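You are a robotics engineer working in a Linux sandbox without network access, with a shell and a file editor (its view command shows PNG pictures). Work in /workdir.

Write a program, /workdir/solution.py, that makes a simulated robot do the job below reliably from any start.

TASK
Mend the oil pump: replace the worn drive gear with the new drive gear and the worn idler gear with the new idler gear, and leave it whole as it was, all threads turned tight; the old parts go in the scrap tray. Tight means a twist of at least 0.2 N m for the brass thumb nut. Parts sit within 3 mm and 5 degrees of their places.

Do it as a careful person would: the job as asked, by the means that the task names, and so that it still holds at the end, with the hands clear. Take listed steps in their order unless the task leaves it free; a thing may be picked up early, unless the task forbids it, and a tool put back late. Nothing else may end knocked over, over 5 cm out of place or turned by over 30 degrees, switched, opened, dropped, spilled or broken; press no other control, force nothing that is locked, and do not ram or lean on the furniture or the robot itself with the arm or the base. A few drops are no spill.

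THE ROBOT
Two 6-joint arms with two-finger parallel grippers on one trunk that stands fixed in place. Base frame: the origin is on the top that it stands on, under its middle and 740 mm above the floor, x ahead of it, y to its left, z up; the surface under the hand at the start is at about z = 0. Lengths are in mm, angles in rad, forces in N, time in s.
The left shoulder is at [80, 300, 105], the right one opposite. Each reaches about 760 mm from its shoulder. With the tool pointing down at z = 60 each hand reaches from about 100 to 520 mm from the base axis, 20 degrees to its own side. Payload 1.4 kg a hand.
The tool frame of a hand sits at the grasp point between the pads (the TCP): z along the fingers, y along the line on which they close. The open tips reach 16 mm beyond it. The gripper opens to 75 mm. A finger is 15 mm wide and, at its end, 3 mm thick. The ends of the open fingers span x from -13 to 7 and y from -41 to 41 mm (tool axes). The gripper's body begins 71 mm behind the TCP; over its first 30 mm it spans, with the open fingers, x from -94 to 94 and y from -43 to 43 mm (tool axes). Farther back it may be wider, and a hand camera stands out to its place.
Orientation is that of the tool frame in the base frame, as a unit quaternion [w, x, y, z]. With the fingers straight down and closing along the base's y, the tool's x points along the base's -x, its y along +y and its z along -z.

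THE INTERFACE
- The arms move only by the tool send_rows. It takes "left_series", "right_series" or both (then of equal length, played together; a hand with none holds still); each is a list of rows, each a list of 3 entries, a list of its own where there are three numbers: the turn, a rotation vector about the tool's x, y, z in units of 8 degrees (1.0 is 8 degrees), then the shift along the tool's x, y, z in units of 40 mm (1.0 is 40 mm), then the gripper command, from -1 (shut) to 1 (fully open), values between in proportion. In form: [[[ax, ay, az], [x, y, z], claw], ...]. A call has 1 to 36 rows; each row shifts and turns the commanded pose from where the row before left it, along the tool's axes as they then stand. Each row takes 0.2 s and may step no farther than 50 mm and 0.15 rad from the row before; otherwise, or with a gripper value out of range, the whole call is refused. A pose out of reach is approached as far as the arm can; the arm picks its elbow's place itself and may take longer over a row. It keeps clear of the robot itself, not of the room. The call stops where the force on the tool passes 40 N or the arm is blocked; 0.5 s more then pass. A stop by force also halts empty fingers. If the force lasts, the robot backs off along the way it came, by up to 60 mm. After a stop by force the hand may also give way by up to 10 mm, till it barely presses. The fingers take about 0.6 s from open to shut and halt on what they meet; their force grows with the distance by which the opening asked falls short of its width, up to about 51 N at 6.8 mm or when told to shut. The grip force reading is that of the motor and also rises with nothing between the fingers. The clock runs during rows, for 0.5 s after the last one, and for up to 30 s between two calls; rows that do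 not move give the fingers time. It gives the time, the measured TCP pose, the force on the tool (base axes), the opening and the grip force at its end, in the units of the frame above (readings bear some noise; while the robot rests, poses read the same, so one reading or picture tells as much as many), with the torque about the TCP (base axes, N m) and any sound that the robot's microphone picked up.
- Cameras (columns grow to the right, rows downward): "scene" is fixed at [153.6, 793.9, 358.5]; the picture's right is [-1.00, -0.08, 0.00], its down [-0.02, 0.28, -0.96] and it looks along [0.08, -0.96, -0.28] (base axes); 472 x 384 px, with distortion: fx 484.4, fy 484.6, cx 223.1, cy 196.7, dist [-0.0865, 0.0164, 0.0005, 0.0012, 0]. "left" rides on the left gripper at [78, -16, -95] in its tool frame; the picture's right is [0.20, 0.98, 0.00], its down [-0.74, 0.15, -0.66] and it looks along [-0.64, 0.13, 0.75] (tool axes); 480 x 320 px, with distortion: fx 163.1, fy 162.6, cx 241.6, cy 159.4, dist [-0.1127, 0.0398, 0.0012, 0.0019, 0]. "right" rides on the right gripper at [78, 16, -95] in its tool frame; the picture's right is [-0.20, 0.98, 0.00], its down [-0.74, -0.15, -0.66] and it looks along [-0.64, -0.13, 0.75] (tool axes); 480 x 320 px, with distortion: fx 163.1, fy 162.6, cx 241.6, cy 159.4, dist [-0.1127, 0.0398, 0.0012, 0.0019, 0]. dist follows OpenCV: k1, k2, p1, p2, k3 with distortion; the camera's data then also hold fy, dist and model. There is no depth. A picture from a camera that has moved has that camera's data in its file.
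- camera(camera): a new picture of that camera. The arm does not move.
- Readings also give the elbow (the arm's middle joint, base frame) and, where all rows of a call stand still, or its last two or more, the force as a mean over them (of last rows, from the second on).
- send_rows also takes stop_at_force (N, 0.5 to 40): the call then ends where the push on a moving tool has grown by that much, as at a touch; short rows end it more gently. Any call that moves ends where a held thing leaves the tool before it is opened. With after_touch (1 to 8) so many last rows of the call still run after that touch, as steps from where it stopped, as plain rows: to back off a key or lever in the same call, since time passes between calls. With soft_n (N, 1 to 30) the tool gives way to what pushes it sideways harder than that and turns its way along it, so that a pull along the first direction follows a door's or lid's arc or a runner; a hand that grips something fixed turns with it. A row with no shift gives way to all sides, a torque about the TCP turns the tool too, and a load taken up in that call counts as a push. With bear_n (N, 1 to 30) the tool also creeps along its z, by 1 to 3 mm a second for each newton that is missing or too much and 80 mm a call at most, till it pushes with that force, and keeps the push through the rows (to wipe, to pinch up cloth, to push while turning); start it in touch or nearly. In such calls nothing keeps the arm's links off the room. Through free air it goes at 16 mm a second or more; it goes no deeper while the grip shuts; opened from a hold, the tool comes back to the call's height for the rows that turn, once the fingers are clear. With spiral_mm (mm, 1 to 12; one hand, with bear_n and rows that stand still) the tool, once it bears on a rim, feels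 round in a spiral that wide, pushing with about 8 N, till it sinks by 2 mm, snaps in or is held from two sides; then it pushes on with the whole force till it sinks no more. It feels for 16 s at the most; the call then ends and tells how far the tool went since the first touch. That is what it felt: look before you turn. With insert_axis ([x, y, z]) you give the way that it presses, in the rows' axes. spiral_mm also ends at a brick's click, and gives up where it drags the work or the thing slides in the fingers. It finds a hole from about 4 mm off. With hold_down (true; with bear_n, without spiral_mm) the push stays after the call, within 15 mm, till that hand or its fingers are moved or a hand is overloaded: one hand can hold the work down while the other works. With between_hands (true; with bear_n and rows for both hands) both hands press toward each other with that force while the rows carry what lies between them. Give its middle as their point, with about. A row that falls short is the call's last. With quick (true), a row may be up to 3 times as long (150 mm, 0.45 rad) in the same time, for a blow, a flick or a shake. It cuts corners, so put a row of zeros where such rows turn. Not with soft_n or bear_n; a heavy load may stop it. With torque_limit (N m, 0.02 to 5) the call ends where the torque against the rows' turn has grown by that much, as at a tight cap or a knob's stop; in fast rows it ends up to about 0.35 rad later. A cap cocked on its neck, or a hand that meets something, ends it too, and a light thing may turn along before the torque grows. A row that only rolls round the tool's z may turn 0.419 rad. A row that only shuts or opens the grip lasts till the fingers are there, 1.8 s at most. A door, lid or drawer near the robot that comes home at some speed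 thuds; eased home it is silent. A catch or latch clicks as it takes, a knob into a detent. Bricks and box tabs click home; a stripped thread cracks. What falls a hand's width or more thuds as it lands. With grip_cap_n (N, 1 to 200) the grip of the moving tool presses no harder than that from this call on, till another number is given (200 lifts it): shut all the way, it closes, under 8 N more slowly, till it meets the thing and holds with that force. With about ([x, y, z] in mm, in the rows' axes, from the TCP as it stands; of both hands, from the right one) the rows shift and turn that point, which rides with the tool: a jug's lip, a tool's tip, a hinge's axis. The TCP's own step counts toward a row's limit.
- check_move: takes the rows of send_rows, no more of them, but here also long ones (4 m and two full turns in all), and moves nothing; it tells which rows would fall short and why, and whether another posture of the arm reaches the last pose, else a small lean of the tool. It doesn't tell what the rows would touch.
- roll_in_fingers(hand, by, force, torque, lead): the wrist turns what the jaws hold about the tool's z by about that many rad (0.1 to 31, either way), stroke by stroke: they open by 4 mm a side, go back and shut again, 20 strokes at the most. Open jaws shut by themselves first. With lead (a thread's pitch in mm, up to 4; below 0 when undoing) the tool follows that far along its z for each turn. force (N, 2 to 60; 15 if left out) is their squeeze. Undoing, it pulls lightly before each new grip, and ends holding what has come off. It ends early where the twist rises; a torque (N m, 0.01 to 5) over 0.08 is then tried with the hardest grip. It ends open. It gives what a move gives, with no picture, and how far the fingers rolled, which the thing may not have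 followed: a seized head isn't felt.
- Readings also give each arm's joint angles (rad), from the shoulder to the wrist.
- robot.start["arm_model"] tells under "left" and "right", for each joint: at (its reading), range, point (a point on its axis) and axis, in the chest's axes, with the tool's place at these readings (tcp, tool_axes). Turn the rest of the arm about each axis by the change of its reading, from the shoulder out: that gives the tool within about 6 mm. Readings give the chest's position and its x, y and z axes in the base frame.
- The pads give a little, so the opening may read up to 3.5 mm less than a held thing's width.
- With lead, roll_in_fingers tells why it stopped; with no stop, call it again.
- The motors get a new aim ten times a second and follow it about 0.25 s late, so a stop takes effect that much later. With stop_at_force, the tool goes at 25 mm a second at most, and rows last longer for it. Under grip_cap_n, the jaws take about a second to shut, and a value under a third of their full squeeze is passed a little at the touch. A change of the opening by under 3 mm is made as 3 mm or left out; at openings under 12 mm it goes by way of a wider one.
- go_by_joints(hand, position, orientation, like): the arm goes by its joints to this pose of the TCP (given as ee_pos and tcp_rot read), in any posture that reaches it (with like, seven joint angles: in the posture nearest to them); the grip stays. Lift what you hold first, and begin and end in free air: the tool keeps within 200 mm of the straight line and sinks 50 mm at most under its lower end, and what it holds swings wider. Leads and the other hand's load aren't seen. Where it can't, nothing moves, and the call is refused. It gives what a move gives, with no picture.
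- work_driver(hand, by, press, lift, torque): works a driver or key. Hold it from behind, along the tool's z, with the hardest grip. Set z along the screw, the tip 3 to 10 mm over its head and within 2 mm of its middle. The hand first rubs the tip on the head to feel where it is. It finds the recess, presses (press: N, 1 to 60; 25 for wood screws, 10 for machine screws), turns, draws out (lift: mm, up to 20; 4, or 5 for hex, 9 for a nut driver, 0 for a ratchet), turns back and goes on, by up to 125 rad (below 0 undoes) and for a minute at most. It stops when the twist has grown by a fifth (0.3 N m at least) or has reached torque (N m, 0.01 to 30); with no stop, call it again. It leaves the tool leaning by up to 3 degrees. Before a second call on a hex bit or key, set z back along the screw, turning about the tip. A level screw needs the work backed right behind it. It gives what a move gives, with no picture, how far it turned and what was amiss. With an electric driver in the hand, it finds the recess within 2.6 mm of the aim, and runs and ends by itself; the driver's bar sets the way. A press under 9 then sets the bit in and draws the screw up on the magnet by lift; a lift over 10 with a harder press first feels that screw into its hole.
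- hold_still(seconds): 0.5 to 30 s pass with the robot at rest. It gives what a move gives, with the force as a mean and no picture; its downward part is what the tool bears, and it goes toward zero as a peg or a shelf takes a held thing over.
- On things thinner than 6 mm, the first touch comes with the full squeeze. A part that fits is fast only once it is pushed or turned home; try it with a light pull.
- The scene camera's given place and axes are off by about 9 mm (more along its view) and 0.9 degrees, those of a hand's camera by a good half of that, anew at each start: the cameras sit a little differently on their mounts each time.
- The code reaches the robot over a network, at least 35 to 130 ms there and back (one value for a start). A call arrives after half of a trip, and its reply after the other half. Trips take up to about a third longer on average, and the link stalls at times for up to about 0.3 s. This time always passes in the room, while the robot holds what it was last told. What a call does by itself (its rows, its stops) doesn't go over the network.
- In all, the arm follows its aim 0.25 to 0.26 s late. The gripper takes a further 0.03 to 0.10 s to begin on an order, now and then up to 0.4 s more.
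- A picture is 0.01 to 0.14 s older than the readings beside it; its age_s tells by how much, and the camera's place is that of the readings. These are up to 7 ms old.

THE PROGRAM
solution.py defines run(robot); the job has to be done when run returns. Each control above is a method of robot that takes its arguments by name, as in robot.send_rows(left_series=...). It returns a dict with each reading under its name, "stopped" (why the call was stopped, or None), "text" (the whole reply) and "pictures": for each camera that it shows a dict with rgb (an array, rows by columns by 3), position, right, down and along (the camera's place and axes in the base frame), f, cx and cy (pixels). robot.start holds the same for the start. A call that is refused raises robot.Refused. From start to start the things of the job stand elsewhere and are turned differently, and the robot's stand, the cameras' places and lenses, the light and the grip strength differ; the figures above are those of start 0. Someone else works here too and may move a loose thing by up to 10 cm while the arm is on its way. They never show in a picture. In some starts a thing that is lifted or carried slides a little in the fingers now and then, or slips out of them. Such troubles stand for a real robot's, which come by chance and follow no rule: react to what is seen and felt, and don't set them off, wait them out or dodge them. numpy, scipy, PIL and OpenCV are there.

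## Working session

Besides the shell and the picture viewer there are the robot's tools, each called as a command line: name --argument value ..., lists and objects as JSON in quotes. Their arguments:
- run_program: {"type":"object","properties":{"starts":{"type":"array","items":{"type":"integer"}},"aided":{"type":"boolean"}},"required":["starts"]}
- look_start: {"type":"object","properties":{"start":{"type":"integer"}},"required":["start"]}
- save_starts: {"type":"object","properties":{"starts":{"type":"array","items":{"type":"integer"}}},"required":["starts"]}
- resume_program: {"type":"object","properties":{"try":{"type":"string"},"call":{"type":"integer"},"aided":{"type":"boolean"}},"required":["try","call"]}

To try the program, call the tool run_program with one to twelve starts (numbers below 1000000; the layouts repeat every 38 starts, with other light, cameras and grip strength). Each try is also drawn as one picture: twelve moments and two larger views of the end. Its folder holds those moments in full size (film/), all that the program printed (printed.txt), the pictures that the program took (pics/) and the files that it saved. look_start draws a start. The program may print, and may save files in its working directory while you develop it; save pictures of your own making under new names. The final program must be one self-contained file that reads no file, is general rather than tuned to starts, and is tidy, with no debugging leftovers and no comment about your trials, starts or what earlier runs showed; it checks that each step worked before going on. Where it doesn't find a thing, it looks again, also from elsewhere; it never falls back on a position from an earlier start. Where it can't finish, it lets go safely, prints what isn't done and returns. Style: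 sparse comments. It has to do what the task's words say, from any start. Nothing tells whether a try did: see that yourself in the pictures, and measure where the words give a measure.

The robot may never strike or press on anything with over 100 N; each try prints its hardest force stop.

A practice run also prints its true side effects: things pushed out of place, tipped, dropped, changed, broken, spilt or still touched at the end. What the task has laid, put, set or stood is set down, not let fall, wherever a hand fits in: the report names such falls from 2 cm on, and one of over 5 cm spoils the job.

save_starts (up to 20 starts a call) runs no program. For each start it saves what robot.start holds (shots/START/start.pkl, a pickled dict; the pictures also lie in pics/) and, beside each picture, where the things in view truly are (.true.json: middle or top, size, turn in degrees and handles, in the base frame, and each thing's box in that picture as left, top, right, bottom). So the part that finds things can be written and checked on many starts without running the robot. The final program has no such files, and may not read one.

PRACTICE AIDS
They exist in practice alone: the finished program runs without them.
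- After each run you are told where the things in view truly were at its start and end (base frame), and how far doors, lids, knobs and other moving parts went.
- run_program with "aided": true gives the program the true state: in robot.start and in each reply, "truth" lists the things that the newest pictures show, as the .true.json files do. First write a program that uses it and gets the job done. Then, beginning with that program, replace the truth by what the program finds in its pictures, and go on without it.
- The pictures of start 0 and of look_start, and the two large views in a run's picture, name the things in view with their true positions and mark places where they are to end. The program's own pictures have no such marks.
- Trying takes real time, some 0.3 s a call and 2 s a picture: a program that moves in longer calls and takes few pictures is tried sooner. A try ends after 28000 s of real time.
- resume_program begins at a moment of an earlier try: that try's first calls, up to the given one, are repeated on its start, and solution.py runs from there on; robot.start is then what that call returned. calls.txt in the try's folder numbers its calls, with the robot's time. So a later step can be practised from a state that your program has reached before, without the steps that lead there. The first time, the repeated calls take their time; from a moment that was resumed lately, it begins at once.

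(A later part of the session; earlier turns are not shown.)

```bash
cd /workdir && wc -l src/*.py && cat src/a_geometry.py src/b_vision.py src/c_shapes.py
```

```text
  104 src/a_geometry.py
  226 src/b_vision.py
  172 src/c_shapes.py
  340 src/d_arm.py
  122 src/e_parts.py
  165 src/f_search.py
  169 src/g_shop.py
  160 src/h_finding.py
  172 src/i_handling.py
  334 src/j_job.py
 1964 total
"""Mends the oil pump: nuts and cover off, worn gears to the scrap tray, new gears in, cover and nuts on.

The arms are soft and their readings coarse, so every precise step is steered by fitting the edges
of the parts' shapes to the hand cameras' pictures. Lengths are in mm, angles in rad.
"""
import itertools
from collections import namedtuple
from contextlib import suppress
from functools import cached_property, lru_cache

import cv2
import numpy as np
from scipy.spatial.transform import Rotation

inv = np.linalg.inv
norm = np.linalg.norm
rad = np.radians
UP = np.array([0.0, 0.0, 1.0])


class Trouble(Exception):
    """A step could not be done."""


# ---------------------------------------------------------------- poses

def rot(vector):
    return cv2.Rodrigues(np.asarray(vector, float))[0]


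def rotvec(m):
    axis = np.array([m[2, 1] - m[1, 2], m[0, 2] - m[2, 0], m[1, 0] - m[0, 1]])
    size, cosine = norm(axis), m[0, 0] + m[1, 1] + m[2, 2] - 1
    if cosine < -1.9:
        return Rotation.from_matrix(m).as_rotvec()
    return axis * np.arctan2(size, cosine) / max(size, 1e-12)


def frame(place=(0, 0, 0), axes=None):
    pose = np.eye(4)
    pose[:3, 3] = place
    if axes is not None:
        pose[:3, :3] = axes
    return pose


def spin(angle):
    return rot([0, 0, angle])


def upright(place, yaw=0.0):
    return frame(place, spin(yaw))


def yaw_of(pose):
    return np.arctan2(pose[1, 0] - pose[0, 1], pose[0, 0] + pose[1, 1])


def tilt_of(pose):
    return np.arccos(np.clip(pose[2, 2], -1, 1))


def wrap(angle, period=2 * np.pi):
    return (angle + period / 2) % period - period / 2


def apply(pose, points):
    return np.asarray(points, float) @ pose[:3, :3].T + pose[:3, 3]


def shifted(pose, by):
    return frame(by) @ pose


def nudged(pose, step):
    """The pose shifted by step[:3] and turned about its own origin by step[3:], both in outer axes."""
    return frame(pose[:3, 3] + step[:3], rot(step[3:]) @ pose[:3, :3])


def gap(start, end):
    """The step that nudges start onto end."""
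    return np.r_[end[:3, 3] - start[:3, 3], rotvec(end[:3, :3] @ start[:3, :3].T)]


def unit(vectors):
    return vectors / np.maximum(norm(vectors, axis=-1, keepdims=True), 1e-9)


def cross_matrix(v):
    return np.array([[0, -v[2], v[1]], [v[2], 0, -v[0]], [-v[1], v[0], 0]])


def beads(start, end, first, last):
    """Balls (centre, radius) along a line, their radius going from first to last."""
    count = int(norm(np.subtract(end, start)) / (0.35 * (first + last))) + 2
    return np.linspace([*start, first], [*end, last], count)


def carried(pose, balls):
    return np.c_[apply(pose, balls[:, :3]), balls[:, 3]]


def grid(*axes):
    return np.stack(np.meshgrid(*axes, indexing="ij"), -1).astype(float)

# ---------------------------------------------------------------- pictures and edge fitting

ANY, BRASS, YELLOW_IN, YELLOW_OUT, DARK_IN, RED_IN = range(6)


class Picture:
    """A picture as three maps (light, yellow, red) with its lens and the camera's pose."""

    def __init__(self, raw, pose=None):
        self.rgb = np.asarray(raw["rgb"])
        r, g, b = np.moveaxis(self.rgb.astype(np.float32), 2, 0)
        total = r + g + b + 30
        self.maps = np.dstack([2 * np.sqrt(total / 300), 2 * (r + g - 2 * b) / total, 3 * (r - g) / total])
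        self.focal = np.array([raw["f"], raw.get("fy", raw["f"])], float)
        self.centre = np.array([raw["cx"], raw["cy"]], float)
        self.dist = np.array(raw.get("dist", [0] * 5), float)
        self.size = np.array(self.rgb.shape[1::-1])
        if pose is None:
            u, _, v = np.linalg.svd(np.array([raw["right"], raw["down"], raw["along"]]).T)
            pose = frame(raw["position"], u @ v)
        self.pose = pose
        self.hand = []

    @property
    def eye(self):
        return self.pose[:3, 3]

    @cached_property
    def grain(self):
        """The direction across the edge at each pixel, as a doubled angle; short where the picture is plain."""
        down, right = np.gradient(cv2.GaussianBlur(self.maps, (0, 0), 0.6), axis=(0, 1))
        xx, yy, xy = (right * right).sum(2), (down * down).sum(2), (right * down).sum(2)
        return np.dstack([xx - yy, 2 * xy]) / (xx + yy + 3 * np.percentile(xx + yy, 30) + 0.01 ** 2)[..., None]

    def project(self, points):
        """Pixels of points; those behind the camera or far to its side land outside the picture."""
        local = (np.asarray(points, float) - self.eye) @ self.pose[:3, :3]
        depth = np.maximum(local[..., 2], 1e-3)
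        x, y = local[..., 0] / depth, local[..., 1] / depth
        k1, k2, p1, p2 = self.dist[:4]
        r = np.minimum(x * x + y * y, 4.0)
        s = 1 + k1 * r + k2 * r * r
        bent = np.stack([x * s + 2 * p1 * x * y + p2 * r + 2 * p2 * np.minimum(x * x, 4),
                         y * s + 2 * p2 * x * y + p1 * r + 2 * p1 * np.minimum(y * y, 4)], -1)
        pixels = bent * self.focal + self.centre
        return np.where((local[..., 2:] > 5) & (np.abs(x) + np.abs(y) < 5)[..., None], pixels, -999.0)

    def rays(self, pixels):
        lens = np.array([[self.focal[0], 0, self.centre[0]], [0, self.focal[1], self.centre[1]], [0, 0, 1]])
        flat = cv2.undistortPointsIter(np.asarray(pixels, float).reshape(-1, 1, 2), lens, self.dist, None, None,
                                       (3, 30, 1e-7)).reshape(-1, 2)
        return np.c_[flat, np.ones(len(flat))] @ self.pose[:3, :3].T

    def on_level(self, pixels, z):
        rays = self.rays(pixels)
        return self.eye + rays * ((z - self.eye[2]) / np.minimum(rays[:, 2], -1e-3))[:, None]

    def shows(self, pixels, border=3):
        return ((pixels > border) & (pixels < self.size - 1 - border)).all(-1)

    def read(self, pixels, image=None):
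        image = self.maps if image is None else image
        flat = np.asarray(pixels, np.float32).reshape(-1, 2)
        rows = -(-len(flat) // 1024)
        padded = np.zeros((rows * 1024, 2), np.float32)
        padded[:len(flat)] = flat
        values = cv2.remap(image, padded.reshape(rows, 1024, 2), None, cv2.INTER_LINEAR,
                           borderMode=cv2.BORDER_REPLICATE)
        return values.reshape(rows * 1024, -1)[:len(flat)].reshape(np.shape(pixels)[:-1] + image.shape[2:])

    def uncovered(self, balls):
        """A map that is 1 where none of the balls (centre, radius) shows."""
        pixels = grid(np.arange(1.5, self.size[1], 4), np.arange(1.5, self.size[0], 4))[..., ::-1]
        centres = balls[:, :3] - self.eye
        reach = (centres ** 2).sum(1) - balls[:, 3] ** 2
        covered = (unit(self.rays(pixels)) @ centres[reach > 0].T > np.sqrt(reach[reach > 0])).any(1)
        free = cv2.erode((~covered).reshape(pixels.shape[:2]).astype(np.float32), np.ones((3, 3)))
        return cv2.resize(free, tuple(self.size))


class Edges:
    """Points on edges, each with the edge's direction (inside to its left) and its kind."""

    def __init__(self, points, along, outward, kind):
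        self.points, self.along, self.outward = (np.asarray(a, float) for a in (points, along, outward))
        self.kind = np.broadcast_to(kind, len(self.points))

    @staticmethod
    def join(parts):
        return Edges(*(np.concatenate([getattr(p, key) for p in parts])
                       for key in ("points", "along", "outward", "kind")))

    @staticmethod
    def line(corners, outward, kind, spacing=2.0):
        corners = np.asarray(corners, float)
        length = np.r_[0, np.cumsum(norm(np.diff(corners, axis=0), axis=1))]
        count = max(1, round(length[-1] / spacing))
        at = (np.arange(count) + 0.5) * length[-1] / count

        def sample(s):
            return np.stack([np.interp(s, length, c) for c in corners.T], -1)

        along = unit(sample(at + 0.3) - sample(at - 0.3))
        out = np.cross(along, UP) if outward is None else np.broadcast_to(outward, along.shape)
        return Edges(sample(at), along, out, kind)

    def __len__(self):
        return len(self.points)

    def __getitem__(self, which):
        return Edges(self.points[which], self.along[which], self.outward[which], self.kind[which])

    def moved(self, pose):
        axes = pose[:3, :3].T
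        return Edges(apply(pose, self.points), self.along @ axes, self.outward @ axes, self.kind)

    def in_picture(self, picture):
        """Pixels and outward normals."""
        pixels = picture.project(self.points)
        along = unit(picture.project(self.points + 0.1 * self.along) - pixels)
        normals = along[:, ::-1] * [1, -1]
        side = ((picture.project(self.points + 0.1 * self.outward) - pixels) * normals).sum(1)
        return pixels, normals * np.where(side < 0, -1, 1)[:, None]


def contrast(change, kind):
    """How much a change of the maps from inside to outside looks like an edge of that kind."""
    light, yellow, red = np.moveaxis(change, -1, 0)
    plain = np.sqrt(light ** 2 + 0.5 * yellow ** 2 + 0.5 * red ** 2)
    return np.select([kind == BRASS, kind == YELLOW_IN, kind == YELLOW_OUT, kind == DARK_IN, kind == RED_IN],
                     [np.maximum(-yellow, 0.5 * plain), -yellow, yellow, light, -red], plain).clip(0)


def seek(picture, pixels, normals, kind, reach):
    """Offset along each normal to the best edge within reach, and that edge's contrast."""
    steps = np.arange(-reach - 1.5, reach + 1.51, 0.5)
    line = pixels[:, None] + steps[:, None] * normals[:, None]
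    across = 0.7 * normals[:, None, ::-1] * [1, -1]
    profile = (picture.read(line - across) + picture.read(line + across)) / 2
    strength = contrast(profile[:, 4:] - profile[:, :-4], kind[:, None])
    before, here, after = strength[:, :-2], strength[:, 1:-1], strength[:, 2:]
    steps = steps[3:-3]
    peaks = np.where((here >= before) & (here > after), here, 0)
    best = (np.sqrt(peaks) * np.exp(-0.5 * (steps / reach) ** 2)).argmax(1)
    rows = np.arange(len(best))
    before, here, after = before[rows, best], here[rows, best], after[rows, best]
    fine = 0.25 * (after - before) / np.maximum(2 * here - before - after, 1e-6)
    return steps[best] + fine.clip(-0.3, 0.3), peaks[rows, best]


class Fit:
    """A fitted pose, the information on it (as of nudged) and the share of its edges that were found."""

    def __init__(self, pose, information, support, count):
        self.pose, self.information, self.support, self.count = pose, information, support, count


def fit_edges(pose, views, spread, reaches=(4, 3, 2, 1.5, 1.5)):
    """Fits a pose to edges. views: (picture, function of the pose that gives the visible edges in its frame).

    spread is the covariance of the first guess.
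    """
    guess, prior = pose, inv(spread)
    information, found, count, shown = np.zeros((6, 6)), 0.0, 0, None
    for turn, reach in enumerate(reaches):
        if turn % 2 == 0:
            shown = [edges(pose) for _, edges in views]
        slopes, offsets, weights = [np.zeros((0, 6))], [np.zeros(0)], [np.zeros(0)]
        for (picture, _), local in zip(views, shown):
            if not len(local):
                continue
            edges = local.moved(pose)
            pixels, normals = edges.in_picture(picture)
            offset, strength = seek(picture, pixels, normals, edges.kind, reach)
            pull = np.stack([((picture.project(edges.points + 0.1 * e) - pixels) * normals).sum(1) / 0.1
                             for e in np.eye(3)], -1)
            slopes.append(np.c_[pull, np.cross(edges.points - pose[:3, 3], pull)])
            offsets.append(offset)
            weights.append((strength / 0.2 - 0.15).clip(0, 1) * picture.shows(pixels))
        slope, offset, weight = np.concatenate(slopes), np.concatenate(offsets), np.concatenate(weights)
        step, back = np.zeros(6), gap(pose, guess)
        for scale in (reach, 0.5 * reach, 0.35 * reach, 0.35 * reach):
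            trust = weight / (1 + ((offset - slope @ step) / scale) ** 2) ** 2
            information = (slope.T * trust) @ slope / (0.8 * reach) ** 2
            step = np.linalg.solve(information + prior, (slope.T * trust) @ offset / (0.8 * reach) ** 2 + prior @ back)
        pose = nudged(pose, step)
        count = len(offset)
        found = (np.minimum(3 * weight, 1) * (np.abs(offset - slope @ step) < 0.8)).sum()
    return Fit(pose, information, found / max(count, 1), count)


def agreement(picture, pixels, normals):
    x, y = normals.T
    return (picture.read(pixels, picture.grain) * np.c_[x * x - y * y, 2 * x * y]).sum(-1) * picture.shows(pixels)


def likeness(pose, view):
    """How well a picture's edges run along those of a view: near 0 by chance, 1 at best."""
    edges = view[1](pose).moved(pose)
    return agreement(view[0], *edges.in_picture(view[0])).sum() / max(len(edges), 40) if len(edges) else 0.0


def slide(pose, view, reach):
    """The pose, moved across the line of sight by up to reach, at which a view's edges show best."""
    picture, edges = view[0], view[1](pose).moved(pose)
    if len(edges) < 10:
        return pose
    edges = edges[::1 + len(edges) // 300]
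    pixels, normals = edges.in_picture(picture)
    middle = edges.points.mean(0)
    centre, depth = picture.project(middle), (middle - picture.eye) @ picture.pose[:3, 2]
    span = int(reach * picture.focal[0] / depth) + 1
    steps = np.linspace(-span, span, min(2 * span + 1, 41))
    shifts = np.array(list(itertools.product(steps, steps)))
    at, across = pixels + shifts[:, None], normals * (0.6 + steps[1] - steps[0])
    strength = contrast(picture.read(at + across) - picture.read(at - across), edges.kind)
    score = (np.minimum(strength, 0.4) * np.where(edges.kind == ANY, 0.6, 1) * picture.shows(at)).sum(1)
    best = shifts[(score * (1 - 0.1 * (norm(shifts, axis=1) / span) ** 2)).argmax()]
    return shifted(pose, picture.eye + depth * picture.rays(centre + best)[0] - middle)


def spread_of(shift, turn):
    """A covariance from standard deviations in mm and degrees."""
    return np.diag(np.r_[np.broadcast_to(shift, 3), rad(np.broadcast_to(turn, 3))] ** 2 + 1e-12)


# ---------------------------------------------------------------- shapes

def disc(radius, x=0.0, y=0.0):
    a = np.linspace(0, 2 * np.pi, 48, endpoint=False)
    return np.c_[x + radius * np.cos(a), y + radius * np.sin(a)]


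def box(x0, x1, y0, y1):
    return np.array([[x0, y0], [x1, y0], [x1, y1], [x0, y1]], float)


def hull(*outlines):
    return cv2.convexHull(np.vstack(outlines).astype(np.float32))[:, 0].astype(float)


def rim(outline, z, kind=ANY, spacing=2.0):
    closed = np.vstack([outline, outline[:1]])
    return Edges.line(np.c_[closed, np.full(len(closed), z)], None, kind, spacing)


class Shape:
    """Upright prisms (outline, foot, top, kind of its outline or None), further rims, and holes (outline, floor)."""

    GRID = 0.25

    def __init__(self, prisms, rims=(), holes=(), spacing=1.5):
        self.prisms, self.rims = prisms, list(rims)
        self.ends = [(rim(outline, z, kind, spacing), outward) for outline, foot, top, kind in prisms
                     if kind is not None for z, outward in ((top, 1), (foot, -1))]
        self.solids = [(rim(hull(outline), 0, spacing=6), foot, top) for outline, foot, top, _ in prisms]
        self.cloud = np.vstack([side.points + z * UP for side, *ends in self.solids for z in ends])
        corners = np.vstack([p[0] for p in prisms])
        self.low = np.r_[corners.min(0) - 2, min(p[1] for p in prisms)]
        self.high = np.r_[corners.max(0) + 2, max(p[2] for p in prisms)]
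        cells = tuple(np.ceil((self.high - self.low)[1::-1] / self.GRID).astype(int) + 1)
        self.foot, self.top = np.full(cells, 1e3, np.float32), np.full(cells, -1e3, np.float32)
        for outline, foot, top, _ in prisms:
            inside = self.raster(outline)
            self.foot[inside] = np.minimum(self.foot[inside], foot)
            self.top[inside] = np.maximum(self.top[inside], top)
        for outline, floor in holes:
            inside = self.raster(outline)
            self.top[inside] = np.minimum(self.top[inside], floor)
        kernel = cv2.getStructuringElement(cv2.MORPH_ELLIPSE, (5, 5))
        self.top, self.foot = cv2.erode(self.top, kernel) - 0.3, cv2.dilate(self.foot, kernel) - 0.01

    def raster(self, outline):
        mask = np.zeros(self.top.shape, np.uint8)
        cv2.fillPoly(mask, [np.round((outline - self.low[:2]) / self.GRID * 16).astype(np.int32)], 1, shift=4)
        return mask > 0

    def holds(self, points):
        i = ((points[..., 0] - self.low[0]) / self.GRID + 0.5).clip(0, self.top.shape[1] - 1).astype(int)
        j = ((points[..., 1] - self.low[1]) / self.GRID + 0.5).clip(0, self.top.shape[0] - 1).astype(int)
        return (points[..., 2] < self.top[j, i]) & (points[..., 2] > self.foot[j, i])

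    def distance(self, points):
        """About how far points are from the shape, below 0 inside it."""
        least = np.inf
        for side, foot, top in self.solids:
            across = (points @ side.outward.T - (side.points * side.outward).sum(1)).max(1)
            above = np.maximum(foot - points[:, 2], points[:, 2] - top)
            least = np.minimum(least, np.hypot(across.clip(0), above.clip(0)) + np.maximum(across, above).clip(None, 0))
        return least

    def edges(self, eye):
        """Rims, and the upright lines where flanks turn away from the eye."""
        parts = list(self.rims)
        for edges, outward in self.ends:
            flank = ((eye - edges.points) * edges.outward).sum(1) > 0
            face = (eye[2] - edges.points[0, 2]) * outward > 0
            parts.append(edges[flank | face if edges.kind[0] == ANY else flank ^ face])
        for outline, foot, top, kind in self.prisms:
            if kind is None:
                continue
            sides = np.roll(outline, -1, 0) - outline
            normals = unit(sides[:, ::-1] * [1, -1])
            facing = ((eye[:2] - outline) * normals).sum(1) > 0
            convex = (np.roll(normals, 1, 0) * sides).sum(1) < 0
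            for i in np.flatnonzero((facing != np.roll(facing, 1)) & convex):
                ends = [[*outline[i], foot + 0.7], [*outline[i], top - 0.7]]
                parts.append(Edges.line(ends, [*(normals[i] + normals[i - 1]), 0], kind, 1.5))
        return Edges.join(parts)


def hidden(points, eye, shape, pose):
    """Which points a shape at that pose hides from the eye."""
    back = inv(pose)
    points, eye = apply(back, points), apply(back, eye)
    ray = eye - points
    ray[np.abs(ray) < 1e-6] = 1e-6
    a, b = (shape.low - points) / ray, (shape.high - points) / ray
    enter, leave = np.minimum(a, b).max(1).clip(0), np.maximum(a, b).min(1).clip(None, 1)
    result = np.zeros(len(points), bool)
    through = np.flatnonzero(leave > enter)
    if len(through):
        at = enter[through, None] + (leave - enter)[through, None] * np.linspace(0, 1, 70) ** 1.5
        result[through] = shape.holds(points[through, None] + at[..., None] * ray[through, None]).any(1)
    return result


class Finger:
    """The finger on the +y side of the tool, its pad at y = 0."""

    Z = np.array([14.7, 6.7, -1.3, -7.3, -16.3, -31.3, -43.3, -62.0, -75.0])
    OUTER = np.array([2.68, 4.18, 5.64, 6.48, 9.12, 15.54, 20.5, 27.0, 27.0])
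    INNER = np.array([0.0, 0.17, 0.26, 0.69, 1.27, 2.21, 3.07, 4.0, 4.0])
    BACK = np.array([-4.0, -12.3, -19.3, -24.8, -33.2, -46.9, -58.5, -100.0, -100.0])
    FRONT = 6.2
    TIP = np.r_[np.c_[BACK, 0 * Z, Z][:4], [[FRONT, 0, Z[0]]]]
    low, high = np.array([-100.0, -0.5, -75.0]), np.array([8.0, 29.0, 16.0])

    @classmethod
    def holds(cls, points):
        x, y, z = np.moveaxis(points, -1, 0)
        outer, inner, back = (np.interp(-z, -cls.Z, side) for side in (cls.OUTER, cls.INNER, cls.BACK))
        return (x < cls.FRONT + 1.5) & (x > back - 1.5) & (y > inner - 0.5) & (y < outer + 1.5)

    @classmethod
    def poses(cls, width):
        return [frame([0, side * width / 2, 0], np.diag([1.0, side, 1.0])) for side in (1, -1)]

    @classmethod
    def outline(cls, width, eye):
        """The edges of both fingers against the bench, in the tool's frame."""
        z, parts = cls.Z[:7], []
        for side, pose in zip((1, -1), cls.poses(width)):
            lines = [Edges.line(np.c_[cls.FRONT + 0 * z, cls.OUTER[:7], z], [0, 1, 0], DARK_IN, 1.5),
                     Edges.line([[cls.FRONT, 0.5, z[0]], [cls.FRONT, 2.2, z[0]]], UP, DARK_IN, 0.8)]
            if width / 2 - side * eye[1] > 12:
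                lines.append(Edges.line(np.c_[cls.BACK[:7], cls.INNER[:7], z], [0, -1, 0], DARK_IN, 1.5))
            parts.append(Edges.join(lines).moved(pose))
        return Edges.join(parts)


@lru_cache
def hand_balls(width):
    """Balls (centre, radius) that fill the hand, in the tool's frame."""
    parts = [beads([x, -24, -91], [x, 24, -91], 22, 22) for x in (-75, -55, -35, -15)]
    parts += [beads([-44, 0, -110], [-44, 0, -170], 35, 35), beads([-84, 0, -166], [-44, 0, -240], 45, 45),
              beads([0, 0, -140], [60, 0, -135], 14, 14), beads([90, -22, -110], [90, 22, -110], 20, 20)]
    for z in (14, 11, 8, 4.5, 1, -3, -7, -12, -18, -25, -33, -43, -55, -66):
        outer, inner, back = (np.interp(-z, -Finger.Z, side) for side in (Finger.OUTER, Finger.INNER, Finger.BACK))
        r = (outer - inner) / 2
        row = beads([Finger.FRONT - r, inner + r, z], [max(back, -94) + r, inner + r, z], 1.5 * r, 1.5 * r)
        parts += [carried(at, np.c_[row[:, :3], np.full(len(row), r)]) for at in Finger.poses(width)]
    return np.vstack(parts)


def visible(picture, edges, others):
    """Which of these edges show, with others (shape, pose) and the picture's own hand about."""
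    shown = picture.shows(picture.project(edges.points))
    for shape, pose in list(others) + picture.hand:
        index = np.flatnonzero(shown)
        shown[index] = ~hidden(edges.points[index], picture.eye, shape, pose)
    return shown


def view_of(picture, parts, others=()):
    """A view for fit_edges of parts (shape, pose in the fitted frame) among others (shape, pose)."""

    def edges(pose):
        placed = [(shape, pose @ inner) for shape, inner in parts]
        local = Edges.join([shape.edges(apply(inv(at), picture.eye)).moved(inner)
                            for (shape, at), (_, inner) in zip(placed, parts)])
        local = local[visible(picture, local.moved(pose), placed + list(others))]
        pixels = picture.project(apply(pose, local.points)).round() @ [1, 1000]
        return local[np.sort(np.unique(pixels, return_index=True)[1])]

    return picture, edges
```

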